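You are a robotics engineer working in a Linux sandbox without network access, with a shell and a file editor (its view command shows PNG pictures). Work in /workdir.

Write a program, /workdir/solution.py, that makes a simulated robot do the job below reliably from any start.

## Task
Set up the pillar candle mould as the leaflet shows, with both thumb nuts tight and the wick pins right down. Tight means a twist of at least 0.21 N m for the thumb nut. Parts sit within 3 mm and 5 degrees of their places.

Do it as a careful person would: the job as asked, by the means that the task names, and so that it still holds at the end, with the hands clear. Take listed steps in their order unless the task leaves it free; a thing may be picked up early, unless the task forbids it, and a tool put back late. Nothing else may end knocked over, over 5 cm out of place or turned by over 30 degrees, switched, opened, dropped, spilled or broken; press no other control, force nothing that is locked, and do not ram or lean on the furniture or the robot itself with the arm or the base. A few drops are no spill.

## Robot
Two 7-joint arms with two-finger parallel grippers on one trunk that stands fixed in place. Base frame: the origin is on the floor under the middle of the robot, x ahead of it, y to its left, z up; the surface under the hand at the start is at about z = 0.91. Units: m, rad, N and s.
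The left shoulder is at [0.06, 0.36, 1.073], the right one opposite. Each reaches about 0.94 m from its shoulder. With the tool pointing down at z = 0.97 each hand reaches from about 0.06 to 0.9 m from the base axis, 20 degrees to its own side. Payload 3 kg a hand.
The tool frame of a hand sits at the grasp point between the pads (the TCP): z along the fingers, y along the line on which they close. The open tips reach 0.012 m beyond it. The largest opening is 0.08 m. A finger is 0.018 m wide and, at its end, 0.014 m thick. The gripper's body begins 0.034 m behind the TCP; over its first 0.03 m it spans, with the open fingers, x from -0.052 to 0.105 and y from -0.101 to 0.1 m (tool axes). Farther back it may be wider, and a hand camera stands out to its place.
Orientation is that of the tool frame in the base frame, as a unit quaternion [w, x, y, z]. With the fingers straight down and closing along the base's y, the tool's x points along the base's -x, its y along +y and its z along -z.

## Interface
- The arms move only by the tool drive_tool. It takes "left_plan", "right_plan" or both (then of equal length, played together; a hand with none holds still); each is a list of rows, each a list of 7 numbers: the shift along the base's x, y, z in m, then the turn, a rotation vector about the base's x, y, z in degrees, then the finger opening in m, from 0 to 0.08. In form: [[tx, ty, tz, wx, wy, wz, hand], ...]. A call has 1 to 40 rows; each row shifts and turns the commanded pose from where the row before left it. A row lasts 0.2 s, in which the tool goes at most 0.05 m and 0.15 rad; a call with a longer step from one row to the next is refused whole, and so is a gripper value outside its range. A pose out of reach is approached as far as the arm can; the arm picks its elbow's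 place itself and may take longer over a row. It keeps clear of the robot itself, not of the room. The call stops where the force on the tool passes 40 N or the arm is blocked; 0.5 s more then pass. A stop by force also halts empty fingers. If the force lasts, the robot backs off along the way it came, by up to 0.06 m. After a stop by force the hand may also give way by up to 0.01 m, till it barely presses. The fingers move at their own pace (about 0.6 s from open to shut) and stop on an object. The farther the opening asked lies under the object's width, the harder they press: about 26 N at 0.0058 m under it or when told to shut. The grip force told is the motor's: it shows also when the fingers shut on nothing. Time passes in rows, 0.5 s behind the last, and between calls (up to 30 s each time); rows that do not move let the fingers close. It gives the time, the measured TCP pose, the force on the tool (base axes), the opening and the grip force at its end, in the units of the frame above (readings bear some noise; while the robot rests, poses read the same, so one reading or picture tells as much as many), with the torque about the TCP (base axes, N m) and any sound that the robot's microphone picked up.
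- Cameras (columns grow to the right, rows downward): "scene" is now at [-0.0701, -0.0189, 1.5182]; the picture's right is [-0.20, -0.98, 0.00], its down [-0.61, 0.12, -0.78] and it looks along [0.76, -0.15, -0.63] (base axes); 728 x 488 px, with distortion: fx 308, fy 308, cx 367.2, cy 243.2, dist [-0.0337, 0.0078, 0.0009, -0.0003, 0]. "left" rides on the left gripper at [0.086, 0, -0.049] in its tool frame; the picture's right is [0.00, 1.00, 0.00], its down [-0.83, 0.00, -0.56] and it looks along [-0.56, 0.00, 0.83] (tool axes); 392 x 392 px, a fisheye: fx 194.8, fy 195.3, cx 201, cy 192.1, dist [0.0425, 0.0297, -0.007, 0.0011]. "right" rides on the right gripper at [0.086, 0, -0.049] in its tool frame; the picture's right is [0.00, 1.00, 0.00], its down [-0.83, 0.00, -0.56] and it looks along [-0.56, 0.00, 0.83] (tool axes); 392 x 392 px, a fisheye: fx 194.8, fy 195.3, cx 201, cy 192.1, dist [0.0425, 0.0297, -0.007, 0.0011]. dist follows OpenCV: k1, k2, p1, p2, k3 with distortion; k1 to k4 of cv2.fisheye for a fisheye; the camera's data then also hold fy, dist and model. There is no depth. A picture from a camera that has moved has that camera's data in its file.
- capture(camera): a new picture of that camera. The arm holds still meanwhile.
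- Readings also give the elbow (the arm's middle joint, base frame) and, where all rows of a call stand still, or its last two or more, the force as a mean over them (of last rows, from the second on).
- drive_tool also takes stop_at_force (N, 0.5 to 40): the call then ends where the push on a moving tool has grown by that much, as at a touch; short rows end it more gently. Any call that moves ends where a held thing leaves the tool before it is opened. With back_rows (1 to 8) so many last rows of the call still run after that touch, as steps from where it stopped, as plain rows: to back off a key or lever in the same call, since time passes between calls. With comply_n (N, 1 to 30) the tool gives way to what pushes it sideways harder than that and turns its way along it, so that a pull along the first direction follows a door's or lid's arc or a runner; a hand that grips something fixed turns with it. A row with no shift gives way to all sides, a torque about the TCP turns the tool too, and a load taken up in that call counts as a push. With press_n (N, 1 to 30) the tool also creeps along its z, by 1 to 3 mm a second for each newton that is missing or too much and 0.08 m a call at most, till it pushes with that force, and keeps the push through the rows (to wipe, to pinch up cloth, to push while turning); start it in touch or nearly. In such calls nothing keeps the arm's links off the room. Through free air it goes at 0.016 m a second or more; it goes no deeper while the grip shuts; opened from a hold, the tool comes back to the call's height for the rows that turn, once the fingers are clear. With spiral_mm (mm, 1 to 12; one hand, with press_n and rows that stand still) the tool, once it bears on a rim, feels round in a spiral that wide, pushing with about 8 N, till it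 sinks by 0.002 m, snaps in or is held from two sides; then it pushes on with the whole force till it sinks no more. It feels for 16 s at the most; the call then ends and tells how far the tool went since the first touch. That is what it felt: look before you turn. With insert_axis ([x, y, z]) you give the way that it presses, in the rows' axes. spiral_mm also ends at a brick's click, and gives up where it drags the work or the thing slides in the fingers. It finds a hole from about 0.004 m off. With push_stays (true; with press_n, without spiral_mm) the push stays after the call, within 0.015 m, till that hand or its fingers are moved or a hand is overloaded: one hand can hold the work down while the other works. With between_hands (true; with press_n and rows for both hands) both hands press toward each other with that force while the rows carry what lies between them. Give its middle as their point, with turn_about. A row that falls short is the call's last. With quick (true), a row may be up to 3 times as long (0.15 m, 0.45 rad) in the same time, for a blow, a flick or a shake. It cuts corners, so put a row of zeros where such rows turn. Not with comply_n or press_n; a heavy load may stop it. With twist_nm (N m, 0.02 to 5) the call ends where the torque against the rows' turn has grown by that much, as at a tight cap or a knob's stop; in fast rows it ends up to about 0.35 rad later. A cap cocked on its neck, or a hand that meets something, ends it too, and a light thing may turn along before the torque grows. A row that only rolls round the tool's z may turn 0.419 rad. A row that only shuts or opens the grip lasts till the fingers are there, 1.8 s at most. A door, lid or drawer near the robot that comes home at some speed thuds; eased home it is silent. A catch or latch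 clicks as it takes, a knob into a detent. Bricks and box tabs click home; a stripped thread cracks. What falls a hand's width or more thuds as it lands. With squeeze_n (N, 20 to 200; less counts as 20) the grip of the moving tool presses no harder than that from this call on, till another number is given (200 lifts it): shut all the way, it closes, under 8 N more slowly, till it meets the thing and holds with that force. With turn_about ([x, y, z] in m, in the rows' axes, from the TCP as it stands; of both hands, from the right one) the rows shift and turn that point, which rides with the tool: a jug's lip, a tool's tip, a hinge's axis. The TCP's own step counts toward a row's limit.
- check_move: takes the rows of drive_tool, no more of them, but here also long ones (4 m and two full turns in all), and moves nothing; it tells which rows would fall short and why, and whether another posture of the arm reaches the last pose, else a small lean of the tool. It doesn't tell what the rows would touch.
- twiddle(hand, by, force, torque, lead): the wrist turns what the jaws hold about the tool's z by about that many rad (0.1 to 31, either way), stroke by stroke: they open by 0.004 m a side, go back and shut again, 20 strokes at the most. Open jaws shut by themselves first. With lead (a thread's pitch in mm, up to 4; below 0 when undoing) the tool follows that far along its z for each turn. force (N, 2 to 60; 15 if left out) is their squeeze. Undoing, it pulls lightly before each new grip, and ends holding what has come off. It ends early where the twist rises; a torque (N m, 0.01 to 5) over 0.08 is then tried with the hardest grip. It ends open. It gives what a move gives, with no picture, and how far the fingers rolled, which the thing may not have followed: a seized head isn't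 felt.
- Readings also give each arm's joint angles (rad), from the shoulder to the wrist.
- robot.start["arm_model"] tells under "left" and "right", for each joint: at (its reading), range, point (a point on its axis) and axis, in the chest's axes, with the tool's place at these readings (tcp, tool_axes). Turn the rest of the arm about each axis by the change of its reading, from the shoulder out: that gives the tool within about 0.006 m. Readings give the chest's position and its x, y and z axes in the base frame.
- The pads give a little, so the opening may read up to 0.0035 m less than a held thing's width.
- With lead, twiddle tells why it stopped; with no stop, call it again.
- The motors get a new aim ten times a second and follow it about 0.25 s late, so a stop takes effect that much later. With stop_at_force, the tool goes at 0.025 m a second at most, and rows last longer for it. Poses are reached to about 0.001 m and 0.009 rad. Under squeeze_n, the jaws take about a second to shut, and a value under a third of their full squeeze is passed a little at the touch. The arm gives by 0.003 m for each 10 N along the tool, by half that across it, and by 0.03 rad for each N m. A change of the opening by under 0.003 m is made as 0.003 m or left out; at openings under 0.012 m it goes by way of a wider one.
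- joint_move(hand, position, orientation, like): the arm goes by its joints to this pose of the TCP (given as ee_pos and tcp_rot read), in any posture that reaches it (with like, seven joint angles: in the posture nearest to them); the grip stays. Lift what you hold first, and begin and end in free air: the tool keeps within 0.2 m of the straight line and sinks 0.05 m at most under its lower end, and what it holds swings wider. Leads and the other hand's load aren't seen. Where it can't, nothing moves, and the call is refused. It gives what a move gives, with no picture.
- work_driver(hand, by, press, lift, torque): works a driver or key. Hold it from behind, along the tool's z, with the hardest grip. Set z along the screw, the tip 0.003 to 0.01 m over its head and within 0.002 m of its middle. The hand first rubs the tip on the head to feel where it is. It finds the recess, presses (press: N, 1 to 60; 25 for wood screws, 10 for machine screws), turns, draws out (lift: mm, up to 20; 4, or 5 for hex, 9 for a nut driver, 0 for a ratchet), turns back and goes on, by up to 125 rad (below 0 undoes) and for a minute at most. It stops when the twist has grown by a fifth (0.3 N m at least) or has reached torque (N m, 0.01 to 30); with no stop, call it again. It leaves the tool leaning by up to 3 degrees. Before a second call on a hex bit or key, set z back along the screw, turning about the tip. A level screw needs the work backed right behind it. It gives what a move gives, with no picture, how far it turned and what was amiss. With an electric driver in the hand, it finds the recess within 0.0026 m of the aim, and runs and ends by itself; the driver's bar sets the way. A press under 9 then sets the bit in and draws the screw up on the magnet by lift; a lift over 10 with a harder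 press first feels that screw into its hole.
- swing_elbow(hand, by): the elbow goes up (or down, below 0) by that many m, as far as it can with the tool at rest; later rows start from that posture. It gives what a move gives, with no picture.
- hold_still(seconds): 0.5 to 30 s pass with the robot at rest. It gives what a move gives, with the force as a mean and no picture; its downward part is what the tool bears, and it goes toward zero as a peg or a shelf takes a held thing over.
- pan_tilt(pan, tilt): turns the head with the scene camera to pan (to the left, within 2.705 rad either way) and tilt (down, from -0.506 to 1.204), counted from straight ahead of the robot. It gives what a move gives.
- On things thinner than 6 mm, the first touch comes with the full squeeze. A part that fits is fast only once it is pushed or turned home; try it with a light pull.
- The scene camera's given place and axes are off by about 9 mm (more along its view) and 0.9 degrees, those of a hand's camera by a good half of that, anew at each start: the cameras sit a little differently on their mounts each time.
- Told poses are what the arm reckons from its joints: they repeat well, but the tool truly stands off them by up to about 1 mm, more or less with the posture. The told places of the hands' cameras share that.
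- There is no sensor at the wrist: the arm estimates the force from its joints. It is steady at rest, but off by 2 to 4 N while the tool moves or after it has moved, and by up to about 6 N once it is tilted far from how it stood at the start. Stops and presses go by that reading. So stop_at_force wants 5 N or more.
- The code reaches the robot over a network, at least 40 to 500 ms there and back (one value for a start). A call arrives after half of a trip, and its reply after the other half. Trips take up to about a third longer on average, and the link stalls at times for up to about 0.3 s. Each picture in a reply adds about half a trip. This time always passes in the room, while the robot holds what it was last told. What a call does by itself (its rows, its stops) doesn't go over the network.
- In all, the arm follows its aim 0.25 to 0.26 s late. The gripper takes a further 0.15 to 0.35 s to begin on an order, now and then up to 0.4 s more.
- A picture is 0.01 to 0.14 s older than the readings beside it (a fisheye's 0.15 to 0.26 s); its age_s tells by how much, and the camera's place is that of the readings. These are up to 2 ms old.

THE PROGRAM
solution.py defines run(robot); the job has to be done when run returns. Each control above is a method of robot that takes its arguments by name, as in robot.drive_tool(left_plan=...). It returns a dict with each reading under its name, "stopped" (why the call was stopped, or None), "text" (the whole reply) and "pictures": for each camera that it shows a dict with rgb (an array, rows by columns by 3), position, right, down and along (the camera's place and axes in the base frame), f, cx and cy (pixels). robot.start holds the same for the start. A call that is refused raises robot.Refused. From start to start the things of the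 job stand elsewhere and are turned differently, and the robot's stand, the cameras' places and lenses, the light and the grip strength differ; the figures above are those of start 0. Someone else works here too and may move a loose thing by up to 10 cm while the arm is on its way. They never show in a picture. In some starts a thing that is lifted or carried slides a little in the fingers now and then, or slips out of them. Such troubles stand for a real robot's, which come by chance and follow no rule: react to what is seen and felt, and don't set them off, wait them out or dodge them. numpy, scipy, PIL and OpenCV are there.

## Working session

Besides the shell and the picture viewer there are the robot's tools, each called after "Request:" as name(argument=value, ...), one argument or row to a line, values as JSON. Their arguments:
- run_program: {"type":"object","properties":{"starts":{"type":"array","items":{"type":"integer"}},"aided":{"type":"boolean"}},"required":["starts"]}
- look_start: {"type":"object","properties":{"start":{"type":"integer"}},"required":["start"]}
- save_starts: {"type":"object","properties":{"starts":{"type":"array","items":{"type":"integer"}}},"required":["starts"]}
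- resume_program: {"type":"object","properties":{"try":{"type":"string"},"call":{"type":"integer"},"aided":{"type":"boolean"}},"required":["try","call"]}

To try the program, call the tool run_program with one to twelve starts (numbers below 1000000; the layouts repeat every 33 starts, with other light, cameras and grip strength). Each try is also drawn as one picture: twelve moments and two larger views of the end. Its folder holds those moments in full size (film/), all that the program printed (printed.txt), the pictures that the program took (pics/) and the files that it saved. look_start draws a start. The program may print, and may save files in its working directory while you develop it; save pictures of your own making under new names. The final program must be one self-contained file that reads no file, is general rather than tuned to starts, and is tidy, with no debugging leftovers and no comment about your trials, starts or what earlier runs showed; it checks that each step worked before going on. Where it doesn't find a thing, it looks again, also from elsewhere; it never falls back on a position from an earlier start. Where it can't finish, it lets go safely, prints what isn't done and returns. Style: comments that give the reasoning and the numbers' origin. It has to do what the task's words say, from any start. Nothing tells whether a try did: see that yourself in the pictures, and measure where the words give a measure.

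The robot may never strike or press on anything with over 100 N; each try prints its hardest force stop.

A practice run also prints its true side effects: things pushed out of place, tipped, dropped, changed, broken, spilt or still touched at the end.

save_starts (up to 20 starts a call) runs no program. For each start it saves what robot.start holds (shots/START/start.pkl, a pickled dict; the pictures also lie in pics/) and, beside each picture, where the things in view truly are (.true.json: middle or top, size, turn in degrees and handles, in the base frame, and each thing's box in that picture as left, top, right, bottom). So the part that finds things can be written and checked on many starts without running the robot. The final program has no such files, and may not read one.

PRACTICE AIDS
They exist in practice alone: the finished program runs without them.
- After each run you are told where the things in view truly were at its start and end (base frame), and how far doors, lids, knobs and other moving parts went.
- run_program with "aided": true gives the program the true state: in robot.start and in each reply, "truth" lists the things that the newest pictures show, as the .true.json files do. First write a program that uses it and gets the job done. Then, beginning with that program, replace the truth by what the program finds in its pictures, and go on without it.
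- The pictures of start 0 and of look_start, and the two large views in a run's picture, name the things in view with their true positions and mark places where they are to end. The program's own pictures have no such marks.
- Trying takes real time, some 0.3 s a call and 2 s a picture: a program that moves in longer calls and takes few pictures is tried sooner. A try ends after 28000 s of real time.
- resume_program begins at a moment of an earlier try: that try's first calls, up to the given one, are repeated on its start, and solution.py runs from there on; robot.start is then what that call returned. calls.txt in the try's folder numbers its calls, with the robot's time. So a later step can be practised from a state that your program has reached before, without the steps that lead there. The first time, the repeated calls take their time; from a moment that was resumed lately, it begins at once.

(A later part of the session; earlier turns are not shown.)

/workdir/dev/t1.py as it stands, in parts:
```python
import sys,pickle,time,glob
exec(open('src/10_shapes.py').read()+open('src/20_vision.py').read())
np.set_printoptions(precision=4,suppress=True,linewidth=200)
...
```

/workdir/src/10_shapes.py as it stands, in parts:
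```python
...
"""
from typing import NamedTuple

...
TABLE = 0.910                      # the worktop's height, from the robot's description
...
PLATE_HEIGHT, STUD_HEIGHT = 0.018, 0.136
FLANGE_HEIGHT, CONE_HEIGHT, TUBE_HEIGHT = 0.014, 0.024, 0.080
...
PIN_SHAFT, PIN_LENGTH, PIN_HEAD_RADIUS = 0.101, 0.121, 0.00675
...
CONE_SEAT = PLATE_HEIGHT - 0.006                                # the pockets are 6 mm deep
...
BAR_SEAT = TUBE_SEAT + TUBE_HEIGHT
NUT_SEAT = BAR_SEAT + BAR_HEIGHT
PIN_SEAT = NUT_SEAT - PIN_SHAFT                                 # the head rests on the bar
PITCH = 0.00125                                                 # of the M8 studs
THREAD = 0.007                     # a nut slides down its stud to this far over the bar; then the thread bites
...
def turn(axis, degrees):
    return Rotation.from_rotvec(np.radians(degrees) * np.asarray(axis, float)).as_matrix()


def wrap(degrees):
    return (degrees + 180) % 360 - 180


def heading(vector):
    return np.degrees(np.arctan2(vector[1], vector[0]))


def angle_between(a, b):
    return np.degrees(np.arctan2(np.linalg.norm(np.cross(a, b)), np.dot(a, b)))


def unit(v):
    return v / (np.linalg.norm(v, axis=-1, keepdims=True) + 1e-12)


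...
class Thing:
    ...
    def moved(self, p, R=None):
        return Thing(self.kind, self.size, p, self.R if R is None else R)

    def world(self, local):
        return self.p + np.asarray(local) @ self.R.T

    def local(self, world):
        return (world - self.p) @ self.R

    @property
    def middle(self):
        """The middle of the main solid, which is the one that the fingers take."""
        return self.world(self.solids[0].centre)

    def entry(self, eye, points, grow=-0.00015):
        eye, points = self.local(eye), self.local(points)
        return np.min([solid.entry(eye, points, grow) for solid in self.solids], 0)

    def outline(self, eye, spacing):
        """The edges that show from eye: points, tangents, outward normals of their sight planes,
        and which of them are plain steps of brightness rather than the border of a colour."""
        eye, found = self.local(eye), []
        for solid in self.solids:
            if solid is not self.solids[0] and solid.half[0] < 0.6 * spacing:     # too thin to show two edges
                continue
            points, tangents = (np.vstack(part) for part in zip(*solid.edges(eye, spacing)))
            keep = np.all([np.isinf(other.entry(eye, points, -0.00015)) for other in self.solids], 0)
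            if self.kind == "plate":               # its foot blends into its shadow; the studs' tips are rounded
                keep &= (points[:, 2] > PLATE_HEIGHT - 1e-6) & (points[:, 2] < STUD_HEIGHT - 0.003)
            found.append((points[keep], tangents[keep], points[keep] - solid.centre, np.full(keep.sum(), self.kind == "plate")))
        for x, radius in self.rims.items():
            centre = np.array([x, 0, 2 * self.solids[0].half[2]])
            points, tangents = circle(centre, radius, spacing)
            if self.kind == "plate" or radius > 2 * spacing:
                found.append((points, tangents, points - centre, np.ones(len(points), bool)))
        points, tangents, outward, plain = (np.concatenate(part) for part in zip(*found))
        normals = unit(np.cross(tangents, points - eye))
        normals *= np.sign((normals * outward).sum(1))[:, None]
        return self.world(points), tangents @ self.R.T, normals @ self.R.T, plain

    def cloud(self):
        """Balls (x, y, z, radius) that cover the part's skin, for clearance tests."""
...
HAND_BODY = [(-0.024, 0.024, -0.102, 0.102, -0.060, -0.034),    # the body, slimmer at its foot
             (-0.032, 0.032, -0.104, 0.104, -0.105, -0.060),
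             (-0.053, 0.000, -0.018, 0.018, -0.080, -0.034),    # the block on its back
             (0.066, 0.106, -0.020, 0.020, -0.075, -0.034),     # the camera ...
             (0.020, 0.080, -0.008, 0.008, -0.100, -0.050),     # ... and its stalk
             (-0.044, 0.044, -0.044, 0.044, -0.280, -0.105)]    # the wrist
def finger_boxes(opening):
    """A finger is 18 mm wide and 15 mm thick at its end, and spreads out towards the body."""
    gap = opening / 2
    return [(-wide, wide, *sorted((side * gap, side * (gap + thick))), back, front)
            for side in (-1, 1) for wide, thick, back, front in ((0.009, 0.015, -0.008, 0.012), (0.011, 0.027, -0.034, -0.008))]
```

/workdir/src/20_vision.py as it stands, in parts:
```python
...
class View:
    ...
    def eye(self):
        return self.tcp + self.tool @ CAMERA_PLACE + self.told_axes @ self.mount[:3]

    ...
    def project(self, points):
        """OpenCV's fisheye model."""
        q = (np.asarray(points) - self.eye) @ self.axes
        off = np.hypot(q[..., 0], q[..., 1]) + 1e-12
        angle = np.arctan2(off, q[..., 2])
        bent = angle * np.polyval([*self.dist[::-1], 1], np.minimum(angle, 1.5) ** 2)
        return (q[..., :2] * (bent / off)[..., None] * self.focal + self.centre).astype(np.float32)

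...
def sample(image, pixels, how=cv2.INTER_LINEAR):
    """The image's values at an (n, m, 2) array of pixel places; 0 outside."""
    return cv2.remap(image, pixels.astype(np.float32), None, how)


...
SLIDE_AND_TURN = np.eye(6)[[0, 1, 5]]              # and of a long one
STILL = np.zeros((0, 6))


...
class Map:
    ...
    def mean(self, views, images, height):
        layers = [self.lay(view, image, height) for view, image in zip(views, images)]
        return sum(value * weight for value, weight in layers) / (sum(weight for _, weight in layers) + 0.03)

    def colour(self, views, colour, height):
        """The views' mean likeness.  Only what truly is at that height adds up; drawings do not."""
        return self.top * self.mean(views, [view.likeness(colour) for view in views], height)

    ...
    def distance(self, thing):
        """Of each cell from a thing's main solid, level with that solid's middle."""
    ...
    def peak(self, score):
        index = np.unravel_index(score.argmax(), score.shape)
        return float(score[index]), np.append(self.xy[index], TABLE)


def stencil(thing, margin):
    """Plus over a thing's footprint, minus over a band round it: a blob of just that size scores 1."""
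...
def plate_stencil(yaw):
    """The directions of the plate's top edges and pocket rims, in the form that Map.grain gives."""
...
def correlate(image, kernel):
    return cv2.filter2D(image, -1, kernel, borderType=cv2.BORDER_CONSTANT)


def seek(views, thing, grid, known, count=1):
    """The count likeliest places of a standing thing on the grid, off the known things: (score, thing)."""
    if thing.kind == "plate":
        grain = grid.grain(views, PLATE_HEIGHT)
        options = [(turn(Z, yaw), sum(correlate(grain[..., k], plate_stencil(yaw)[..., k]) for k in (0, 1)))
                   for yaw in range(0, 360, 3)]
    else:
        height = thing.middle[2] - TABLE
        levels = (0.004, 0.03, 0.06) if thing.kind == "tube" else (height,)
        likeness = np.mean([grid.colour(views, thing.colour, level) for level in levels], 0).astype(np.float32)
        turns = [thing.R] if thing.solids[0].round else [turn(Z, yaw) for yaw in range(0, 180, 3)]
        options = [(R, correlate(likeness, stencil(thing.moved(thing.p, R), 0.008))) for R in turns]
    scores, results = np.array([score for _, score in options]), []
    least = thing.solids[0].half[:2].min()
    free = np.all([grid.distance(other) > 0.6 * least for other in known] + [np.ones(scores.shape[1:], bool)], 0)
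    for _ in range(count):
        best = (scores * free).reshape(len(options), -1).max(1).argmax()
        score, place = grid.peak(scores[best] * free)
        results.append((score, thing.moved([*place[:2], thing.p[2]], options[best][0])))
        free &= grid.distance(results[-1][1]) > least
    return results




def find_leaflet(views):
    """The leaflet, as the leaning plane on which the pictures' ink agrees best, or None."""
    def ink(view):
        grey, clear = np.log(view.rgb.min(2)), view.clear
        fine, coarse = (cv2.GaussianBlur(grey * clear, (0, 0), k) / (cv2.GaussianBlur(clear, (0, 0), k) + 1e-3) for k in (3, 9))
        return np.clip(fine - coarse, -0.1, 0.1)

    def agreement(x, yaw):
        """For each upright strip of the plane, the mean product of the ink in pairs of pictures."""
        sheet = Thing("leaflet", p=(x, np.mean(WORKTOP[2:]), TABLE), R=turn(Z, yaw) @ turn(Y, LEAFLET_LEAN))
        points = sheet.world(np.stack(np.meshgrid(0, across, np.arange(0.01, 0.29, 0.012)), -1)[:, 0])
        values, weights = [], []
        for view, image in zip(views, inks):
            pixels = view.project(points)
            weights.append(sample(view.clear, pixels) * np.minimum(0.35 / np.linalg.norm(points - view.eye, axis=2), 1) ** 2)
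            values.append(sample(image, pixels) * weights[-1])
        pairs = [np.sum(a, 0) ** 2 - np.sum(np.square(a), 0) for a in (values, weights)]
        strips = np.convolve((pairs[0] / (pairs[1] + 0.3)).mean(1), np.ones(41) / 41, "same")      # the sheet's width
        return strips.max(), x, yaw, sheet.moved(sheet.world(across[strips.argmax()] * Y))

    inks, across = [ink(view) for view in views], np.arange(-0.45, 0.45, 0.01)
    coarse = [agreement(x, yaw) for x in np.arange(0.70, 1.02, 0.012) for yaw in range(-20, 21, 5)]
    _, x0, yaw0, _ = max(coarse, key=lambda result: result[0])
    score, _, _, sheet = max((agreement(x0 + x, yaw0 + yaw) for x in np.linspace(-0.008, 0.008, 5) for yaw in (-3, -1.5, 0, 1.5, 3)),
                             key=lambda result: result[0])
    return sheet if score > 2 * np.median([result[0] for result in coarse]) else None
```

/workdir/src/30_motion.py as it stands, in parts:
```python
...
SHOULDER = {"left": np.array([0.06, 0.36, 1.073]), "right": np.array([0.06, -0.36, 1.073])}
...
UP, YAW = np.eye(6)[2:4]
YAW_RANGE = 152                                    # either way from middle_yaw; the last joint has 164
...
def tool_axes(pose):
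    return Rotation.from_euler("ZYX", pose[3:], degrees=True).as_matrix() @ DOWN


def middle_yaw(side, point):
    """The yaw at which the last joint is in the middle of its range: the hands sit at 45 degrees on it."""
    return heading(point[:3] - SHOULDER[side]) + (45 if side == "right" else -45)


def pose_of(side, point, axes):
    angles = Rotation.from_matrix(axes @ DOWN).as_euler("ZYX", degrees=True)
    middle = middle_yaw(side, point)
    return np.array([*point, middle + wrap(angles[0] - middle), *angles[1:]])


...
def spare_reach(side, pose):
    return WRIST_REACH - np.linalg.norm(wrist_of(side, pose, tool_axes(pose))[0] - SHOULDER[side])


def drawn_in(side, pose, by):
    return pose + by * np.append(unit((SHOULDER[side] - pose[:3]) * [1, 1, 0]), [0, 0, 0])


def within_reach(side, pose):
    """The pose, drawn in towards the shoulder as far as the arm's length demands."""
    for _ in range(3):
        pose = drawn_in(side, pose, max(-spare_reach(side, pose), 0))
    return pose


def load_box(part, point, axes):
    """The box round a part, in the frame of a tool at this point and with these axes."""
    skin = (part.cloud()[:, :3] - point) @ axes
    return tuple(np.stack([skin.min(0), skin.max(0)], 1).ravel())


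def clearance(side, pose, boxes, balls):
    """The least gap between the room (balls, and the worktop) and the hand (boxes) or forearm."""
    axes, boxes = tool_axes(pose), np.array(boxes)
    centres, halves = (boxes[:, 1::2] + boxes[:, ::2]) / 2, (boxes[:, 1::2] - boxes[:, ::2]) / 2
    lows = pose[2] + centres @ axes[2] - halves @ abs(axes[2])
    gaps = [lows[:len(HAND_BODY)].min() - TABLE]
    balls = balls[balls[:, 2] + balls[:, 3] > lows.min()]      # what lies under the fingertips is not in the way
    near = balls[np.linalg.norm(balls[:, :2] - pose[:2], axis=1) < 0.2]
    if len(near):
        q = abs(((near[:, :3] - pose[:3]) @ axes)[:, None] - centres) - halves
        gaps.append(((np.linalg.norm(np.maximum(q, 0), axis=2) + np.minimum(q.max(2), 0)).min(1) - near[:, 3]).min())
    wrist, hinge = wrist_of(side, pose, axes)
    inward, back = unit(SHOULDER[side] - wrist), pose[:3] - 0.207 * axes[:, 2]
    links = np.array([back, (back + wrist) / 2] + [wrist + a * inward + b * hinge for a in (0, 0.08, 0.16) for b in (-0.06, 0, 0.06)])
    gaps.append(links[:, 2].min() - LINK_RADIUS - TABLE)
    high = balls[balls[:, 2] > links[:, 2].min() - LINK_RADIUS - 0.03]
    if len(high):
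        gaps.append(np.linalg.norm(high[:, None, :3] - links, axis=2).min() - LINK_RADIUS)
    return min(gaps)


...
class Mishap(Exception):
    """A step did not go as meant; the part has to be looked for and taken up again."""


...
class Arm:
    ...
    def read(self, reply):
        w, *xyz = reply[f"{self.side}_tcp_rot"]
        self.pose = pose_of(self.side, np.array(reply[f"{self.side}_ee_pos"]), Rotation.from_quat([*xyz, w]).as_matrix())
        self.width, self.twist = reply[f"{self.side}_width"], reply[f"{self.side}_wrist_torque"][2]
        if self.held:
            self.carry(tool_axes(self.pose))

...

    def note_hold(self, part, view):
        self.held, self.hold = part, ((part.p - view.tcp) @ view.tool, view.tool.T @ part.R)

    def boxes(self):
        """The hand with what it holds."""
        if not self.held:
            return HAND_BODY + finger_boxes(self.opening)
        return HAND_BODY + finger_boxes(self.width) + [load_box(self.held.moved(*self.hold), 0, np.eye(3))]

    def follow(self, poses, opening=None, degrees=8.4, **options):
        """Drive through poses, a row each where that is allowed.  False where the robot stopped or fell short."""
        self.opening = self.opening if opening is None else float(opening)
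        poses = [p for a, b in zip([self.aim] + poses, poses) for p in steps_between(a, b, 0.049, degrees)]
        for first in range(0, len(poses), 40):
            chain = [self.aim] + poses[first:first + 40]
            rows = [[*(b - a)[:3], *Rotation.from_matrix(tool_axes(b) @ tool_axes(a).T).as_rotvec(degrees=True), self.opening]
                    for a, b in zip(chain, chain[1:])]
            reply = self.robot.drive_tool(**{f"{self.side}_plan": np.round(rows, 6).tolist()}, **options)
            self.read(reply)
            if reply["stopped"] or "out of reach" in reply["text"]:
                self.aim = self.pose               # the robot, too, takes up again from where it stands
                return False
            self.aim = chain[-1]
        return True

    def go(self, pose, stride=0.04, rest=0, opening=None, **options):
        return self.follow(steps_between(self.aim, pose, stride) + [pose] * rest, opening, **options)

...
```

```bash
cd /workdir && mkdir -p bak && cp -r src bak/src_023 && python3 - <<'E'
def sub(f,a,b):
    s=open(f).read(); assert s.count(a)==1,(f,a,s.count(a)); open(f,'w').write(s.replace(a,b))
# ---------------- shapes
f='src/10_shapes.py'
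sub(f,'''PITCH = 0.00125 ''','''# The tilts at which a fallen part can come to rest on the worktop; a pin lies on its head and its tip.
FALLEN = {"cone": (90, 180), "nut": (90, 180), "tube": (90,), "pin": (87.2,)}
PITCH = 0.00125 ''')
sub(f,'''    def world(self, local):''','''    def centred(self, middle, R=None):
        R = self.R if R is None else R
        return self.moved(middle - R @ self.solids[0].centre, R)

    def resting(self, R):
        """A copy with these axes that touches the worktop, with its middle over this one's."""
        copy = self.centred(self.middle, R)
        return copy.moved(copy.p + (TABLE - (copy.p[2] if copy.tilt < 1 else copy.heights()[0])) * Z)

    def world(self, local):''')
sub(f,'''    def entry(self, eye, points, grow=-0.00015):''','''    @property
    def tilt(self):
        return angle_between(self.R[:, 2], Z)

    @property
    def has_heading(self):
        return not self.solids[0].round or 5 < self.tilt < 175

    @property
    def width(self):
        """What the fingers close on."""
        return 2 * self.solids[0].half[1]

    def heights(self):
        balls = self.cloud()
        return (balls[:, 2] - balls[:, 3]).min(), (balls[:, 2] + balls[:, 3]).max()

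    def entry(self, eye, points, grow=-0.00015):''')
sub(f,'''points - solid.centre, np.full(keep.sum(), self.kind == "plate")))''','''points - solid.centre, np.full(keep.sum(), self.kind == "plate")))''') if False else None
sub(f,'''        for solid in self.solids:
            if solid is not self.solids[0] and solid.half[0] < 0.6 * spacing:     # too thin to show two edges
                continue
''','''        for solid in self.solids[:1 if self.kind == "pin" else None]:             # a pin's shaft mirrors the room
            if solid is not self.solids[0] and solid.half[0] < 0.6 * spacing:     # too thin to show two edges
                continue
''')
# ---------------- vision
f='src/20_vision.py'
sub(f,'''STILL = np.zeros((0, 6))
''','''STILL, LIFT, ANY_MOTION = np.zeros((0, 6)), np.eye(6)[[2]], np.eye(6)
''')
s=open(f).read()
a=s.index('def seek('); b=s.index('def find_leaflet')
s=s[:a]+'''def seek(views, thing, grid, known, count=1):
    """The count likeliest places on the grid, off the known things, of a thing at its present
    height and tilt: (score, thing)."""
    if thing.kind == "plate":
        grain = grid.grain(views, PLATE_HEIGHT)
        options = [(turn(Z, yaw), sum(correlate(grain[..., k], plate_stencil(yaw)[..., k]) for k in (0, 1)))
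                   for yaw in range(0, 360, 3)]
    else:
        levels = (-0.036, -0.01, 0.02) if thing.kind == "tube" and not thing.has_heading else (0,)
        likeness = np.mean([grid.colour(views, thing.colour, thing.middle[2] - TABLE + level) for level in levels], 0)
        turns = [turn(Z, yaw) @ thing.R for yaw in range(0, 180 if thing.has_heading else 1, 12 if thing.solids[0].round else 3)]
        options = [(R, correlate(likeness.astype(np.float32), stencil(thing.moved(thing.p, R), 0.008))) for R in turns]
    scores, results = np.array([score for _, score in options]), []
    least = thing.solids[0].half[:2].min()
    free = np.all([grid.distance(other) > 0.6 * least for other in known] + [np.ones(scores.shape[1:], bool)], 0)
    for _ in range(count):
        best = (scores * free).reshape(len(options), -1).max(1).argmax()
        score, place = grid.peak(scores[best] * free)
        results.append((score, thing.centred(np.append(place[:2], thing.middle[2]), options[best][0])))
        free &= grid.distance(results[-1][1]) > least
    return results


def line_strength(view, points, aside):
    """How clearly a thin line, lighter or darker than both its sides, runs through each of an (n, m, 3) array of points."""
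    left, middle, right = (sample(view.rgb, view.project(points + k * aside)) for k in (-1, 0, 1))
    strength = np.linalg.norm(middle - (left + right) / 2, axis=2) - np.linalg.norm(left - right, axis=2) / 2
    return np.clip(strength, 0, 0.12) * (sample(view.clear, view.project(points)) > 0.99)


def turn_to_shaft(views, pin):
    """Turn a lying pin about its head to where its shaft shows; give how clearly it does."""
    turns = np.array([turn(Z, yaw) @ pin.R for yaw in np.arange(0, 360, 0.5)])
    points = pin.middle - turns[:, None, :, 2] * np.arange(0.014, PIN_SHAFT + 0.008, 0.002)[:, None]
    aside = 0.0045 * unit(np.cross(Z, turns[:, None, :, 2]))
    strengths = sum(line_strength(view, points, aside) for view in views).mean(1)
    found = pin.centred(pin.middle, turns[strengths.argmax()])
    pin.p, pin.R = found.p, found.R
    return strengths.max() / (np.median(strengths) + 0.005)


'''+s[b:]
open(f,'w').write(s)
# ---------------- motion
f='src/30_motion.py'
sub(f,'''def drawn_in(side, pose, by):''','''def wrist_allows(side, pose):
    """A strong lean takes from the last joint's range, and towards the shoulder it folds the hand onto the forearm."""
    inward = tool_axes(pose)[:, 2] @ unit((SHOULDER[side] - pose[:3]) * [1, 1, 0])
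    outward_lean = np.degrees(np.arcsin(-inward))
    sideways = np.sqrt(max(pose[4] ** 2 - outward_lean ** 2, 0))
    return outward_lean > -42 and abs(pose[3] - middle_yaw(side, pose)) <= YAW_RANGE + 6 - max(sideways - 35, 0)


def hold_of(part, point, axes):
    """A part's place and axes in the frame of a tool at this point and with these axes."""
    return (part.p - point) @ axes, axes.T @ part.R


def drawn_in(side, pose, by):''')
s=open(f).read()
a=s.index('def load_box'); b=s.index('def clearance')
s=s[:a]+'''def load_box(part, hold):
    skin = part.moved(*hold).cloud()[:, :3]
    return tuple(np.stack([skin.min(0), skin.max(0)], 1).ravel())


'''+s[b:]
open(f,'w').write(s)
sub(f,'''load_box(self.held.moved(*self.hold), 0, np.eye(3))''','''load_box(self.held, self.hold)''')
sub(f,'''    def note_hold(self, part, view):
        self.held, self.hold = part, ((part.p - view.tcp) @ view.tool, view.tool.T @ part.R)

''','')
sub(f,'''    """A step did not go as meant; the part has to be looked for and taken up again."""
''','''    """A step did not go as meant: it is time to look where everything is."""

    def __init__(self, what, lost=None):
        super().__init__(what)
        self.lost = lost           # the part, if any, that may be anywhere now
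''')
sub(f,'''            if reply["stopped"] or "out of reach" in reply["text"]:
                self.aim = self.pose               # the robot, too, takes up again from where it stands
                return False
            self.aim = chain[-1]
        return True
''','''            short = bool(reply["stopped"]) or "out of reach" in reply["text"]
            self.aim = self.pose if short else chain[-1]       # the robot, too, takes up again from where it stands
            if self.held and (self.width < self.held.width - 0.007 or "left the tool" in reply["text"]):
                part, self.held = self.held, None
                raise Mishap(f"the {part.name} slipped out of the fingers", part)
            if short:
                return False
        return True
''')
E
cat > src/50_plan.py <<'E'


# ---------------------------------------------------------------------------------------------
# Choosing grasps
# ---------------------------------------------------------------------------------------------
class Grip(NamedTuple):
    tips: float        # the fingertips' height over the part's foot
    squeeze: float     # N
    leans: tuple       # for fitting it, best first; 10 shows the camera a little more of the seat
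    entry: float       # how high over its seat the foot first meets what it has to pass


GRIPS = {"cone": Grip(0.0072, 20, (10, 0, 20, -10, 30), PLATE_HEIGHT - CONE_SEAT),     # tips just over the plate
         "tube": Grip(0.057, 30, (10, 0, 20, -10, 30, -20), CONE_HEIGHT - FLANGE_HEIGHT),   # palm just over the rim
         "bar": Grip(0.002, 40, (10, 0, 20, -10), STUD_HEIGHT - BAR_SEAT),
         "nut": Grip(0.002, 30, (0, 10, -10), STUD_HEIGHT - NUT_SEAT - THREAD),
         "pin": Grip(PIN_SHAFT + 0.0015, 30, (10, 0, -10, 20, -20), PIN_SHAFT)}
FERRY_LEANS = (10, 0, 20, 30, -10, -20, 35, 40, 45, 50, 55)      # leaning outwards lengthens the reach
FALLEN_LEANS = (45, 40, 35, 30, 20, 10, 0, -10, -20, -25, -30)   # as far as the worktop may let the hand lean
ROOMY = 0.010          # more clearance than this is no better
SNUG = 0.002           # with less, it pays to make room first
TIGHT = -0.002         # the least that will do: the hand's boxes are 2 to 4 mm larger than the hand


def opening_for(part, wide):
    """Wide to take a part up, as its place is less sure then; barely open to let go among its neighbours."""
    return min(part.width + (0.015 if part.kind == "pin" else 0.022) * (1 if wide else 0.5), 0.08)


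def stands(part):
    """Upright on the worktop or, for a pin, in its holder."""
    return part.tilt < 5 and part.p[2] < TABLE + (0.008 if part.kind == "pin" else 0.002)


class Grasp(NamedTuple):
    room: float        # the hand's clearance
    side: str
    pose: np.ndarray
    hold: tuple


def grasp_pose(part, yaw, lean, along=0.0):
    """The pose that holds a part, along its length by so much, with the fingertips at their height."""
    dip = 0.012 * np.cos(np.radians(lean)) + 0.009 * abs(np.sin(np.radians(lean)))
    point = part.middle + along * part.R[:, 2 if part.solids[0].round else 0]
    if part.tilt > 25:
        return np.array([*point[:2], max(point[2], part.heights()[0] + 0.0015 + dip), yaw, lean, 0])
    if lean > 42:      # at full stretch, hold it with the ends of the pads
        point = point + (0.008 if part.kind == "tube" else 0.003) * turn(Z, yaw) @ X
    return np.array([*point[:2], point[2] - part.solids[0].centre[2] + GRIPS[part.kind].tips + dip, yaw, lean, 0])


def put_pose(side, hold, place, yaw):
    """The pose at about this yaw that brings a part, so held, to a place; a round one may be turned there."""
    axes = place.R @ hold[1].T
    off = yaw - heading(np.cross(axes[:, 1], Z))
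    axes = turn(Z, off if place.solids[0].round else 180 * round(off / 180)) @ axes
    pose = pose_of(side, place.centred(place.middle, axes @ hold[1]).p - axes @ hold[0], axes)
    pose[3] = yaw + wrap(pose[3] - yaw)
    return pose


def yaws_at(side, point, along=None):
    """The yaws that the last joint allows at a point: all round, or the two along a direction."""
    middle = middle_yaw(side, point)
    if along is None:
        return middle + np.arange(-YAW_RANGE, YAW_RANGE + 1, 4.0)
    return middle + wrap(heading(along) - middle + np.array([0, 180]))


def ranked(side, part, poses, hold_at, balls, opening, rise):
    """The grasps at those poses that are within reach and have room, the best first.

    The way straight up counts too, which at full stretch goes on a slant towards the shoulder.
    """
    boxes, options = HAND_BODY + finger_boxes(opening), []
    balls = balls[np.linalg.norm(balls[:, :2] - poses[0][:2], axis=1) < 0.45]
    for pose in poses:
        spare = min(spare_reach(side, pose), spare_reach(side, pose + rise * UP))
        if spare > 0 and wrist_allows(side, pose):
            bonus = 0.1 * min(spare, 0.03) - 1e-5 * abs(pose[3] - middle_yaw(side, pose))
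            options.append((min(clearance(side, pose, boxes, balls), ROOMY), bonus, pose))
    checked = []
    for room, bonus, pose in sorted(options, key=lambda option: -option[0] - option[1]):
        while checked and checked[0][0] >= room + bonus:
            yield checked.pop(0)[1]
        if room >= TIGHT:
            hold = hold_at(pose)
            for height in (0.02, 0.04, 0.065, 0.09, 0.12):
                lifted = within_reach(side, pose + height * UP)
                room = min(room, clearance(side, lifted, boxes, balls))
                if height > 0.05 and np.linalg.norm(lifted[:2] - pose[:2]) > 0.002:
                    room = min(room, clearance(side, lifted, boxes + [load_box(part, hold)], balls) + 0.004)
            if room >= TIGHT:
                checked = sorted(checked + [(room + bonus, Grasp(room, side, pose, hold))], key=lambda option: -option[0])
    yield from (grasp for _, grasp in checked)


def takes(side, part, lean, balls, along=0.0):
    """The grasps that pick a part up.

    The fingers close level, across the bar and square to the axis of a tilted part.  On a pin in the
    holder they close along the holder, which is the way it leans there, and so set it upright.
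    """
    tilted = part.solids[0].round and part.has_heading
    direction = part.R[:, 2] if tilted else part.R[:, 0] if part.kind in ("bar", "pin") else None
    poses = [grasp_pose(part, yaw, lean, along) for yaw in yaws_at(side, part.middle, direction)]
    if part.tilt > 25:     # the palm must not meet the part itself
        poses = [pose for pose in poses if clearance(side, pose, HAND_BODY, part.cloud()) > 0]
    rise = 0.05 if part.kind == "pin" else 0.02
    return ranked(side, part, poses, lambda pose: hold_of(part, pose[:3], tool_axes(pose)), balls,
                  opening_for(part, True), rise) if poses else iter(())


def best_put(side, hold, place, balls, rise):
    """The best grasp that brings a part, so held, to a place, or None."""
    yaws = yaws_at(side, place.middle, None if place.solids[0].round else place.R[:, 0])
    poses = [put_pose(side, hold, place, yaw) for yaw in yaws]
    return next(ranked(side, place, poses, lambda pose: hold, balls, opening_for(place, False), rise), None)


def usual_put(place, lean, balls):
    """The same for the right hand at a part's seat, with the part held in the usual way."""
    pose = grasp_pose(place, heading(place.R[:, 0]), lean)
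    return best_put("right", hold_of(place, pose[:3], tool_axes(pose)), place, balls, GRIPS[place.kind].entry + 0.003)


def best_of(options):
    """Of (room, ...) options, best first: a later one has to win by 1 mm for each place further down."""
    best, best_merit = None, -np.inf
    for rank, option in enumerate(options):
        if ROOMY - 0.001 * rank <= best_merit:
            break
        if option and option[0] - 0.001 * rank > best_merit:
            best, best_merit = option, option[0] - 0.001 * rank
    return best


def direct_plan(part, seated, balls):
    """(room, take, put) for the right hand to fit a part in one go, or None."""
    def option(lean):
        plans = [(take, best_put("right", take.hold, seated, balls, GRIPS[part.kind].entry + 0.003))
                 for take in islice(takes("right", part, lean, balls), 1 if stands(part) else 2)]
        return max(((min(take.room, put.room), take, put) for take, put in plans if put), key=lambda plan: plan[0], default=None)

    return best_of(map(option, GRIPS[part.kind].leans if part.tilt < 25 else FALLEN_LEANS))


def level(part, hold):
    """The part standing on the worktop where it is, the other way up if it is a tube and so held."""
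    over = part.kind == "tube" and hold[1][2, 2] > 0
    return part.resting(turn(X, 180 * over))


def any_grasp(part, balls):
    """(room, take, how the part is let go) to move a part about on the worktop with either hand, or None."""
    sides = sorted(SHOULDER, key=lambda side: np.linalg.norm(part.p - SHOULDER[side]))
    if part.tilt > 25 and part.solids[0].round:
        return righting(sides, part, balls)
    if part.kind == "bar":
        ways = [(lean, along) for along in (0, 0.03, -0.03, 0.06, -0.06) for lean in (10, 0)]
    else:
        ways = [(lean, 0.0) for lean in FERRY_LEANS]
    options = [(abs(lean - 10) + 600 * abs(along), next(takes(side, part, lean, balls, along), None))
               for side in sides for lean, along in ways]
    take = best_of(take for _, take in sorted(options, key=lambda option: option[0]) if take)
    return take and (take.room, take, part.resting(np.eye(3)))


def turned_down(part, hold, cost):
    """(cost, part) for the lean in which to let a held part go on the worktop, by a cost of its tilt then.

    Where the hand would touch first, a light part may drop by 12 mm; a millimetre of that costs a degree.
    """
    options = []
    for lean in np.arange(-55, 66, 2.5):
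        pose = np.array([*part.middle, 0, lean, 0])
        place = part.resting(tool_axes(pose) @ hold[1])
        pose[:3] = place.p - tool_axes(pose) @ hold[0]
        fingers = min(pose[2] + np.dot(corner, tool_axes(pose)[2]) for corner in ((0.009, 0, 0.012), (-0.009, 0, 0.012)))
        drop = max(0.005 - clearance("right", pose, HAND_BODY, np.zeros((0, 4))), TABLE + 0.002 - fingers, 0)
        if drop < (0.002 if part.kind == "tube" else 0.012):
            options.append((cost(place.tilt) + 1000 * drop + 0.02 * abs(lean), place.moved(place.p + drop * Z)))
    return min(options, key=lambda option: option[0], default=(np.inf, None))


def righting(sides, part, balls):
    """Like any_grasp, for a fallen part: the hand leans one way to take it and the other way to let it go.

    That turns it by up to 90 degrees, so one that is upside down goes onto its side first.
    """
    options = []
    for side in sides:
        for along in (0.025, -0.025) if part.kind == "tube" else (0.0,):       # a tube is held near its future top
            for take in (take for lean in FALLEN_LEANS for take in islice(takes(side, part, lean, balls, along), 2)):
                cost, place = turned_down(part, take.hold, lambda tilt: 180 - tilt if along < 0 else tilt)
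                options.append((cost + 2000 * max(0.004 - take.room, 0), take, place))
    cost, take, place = min(options, key=lambda option: option[0], default=(np.inf, None, None))
    return (take.room, take, place) if cost < np.inf else None
E
python3 - <<'E'
s=open('/workdir/src/50_plan.py').read()
a=s.index('def level(part'); b=s.index('def any_grasp')
open('/workdir/src/50_plan.py','w').write(s[:a]+s[b:])
f='/workdir/src/10_shapes.py'; s=open(f).read(); open(f,'w').write(s.replace('from typing import NamedTuple','from itertools import islice\nfrom typing import NamedTuple'))
E
```

```text
(no output)
```

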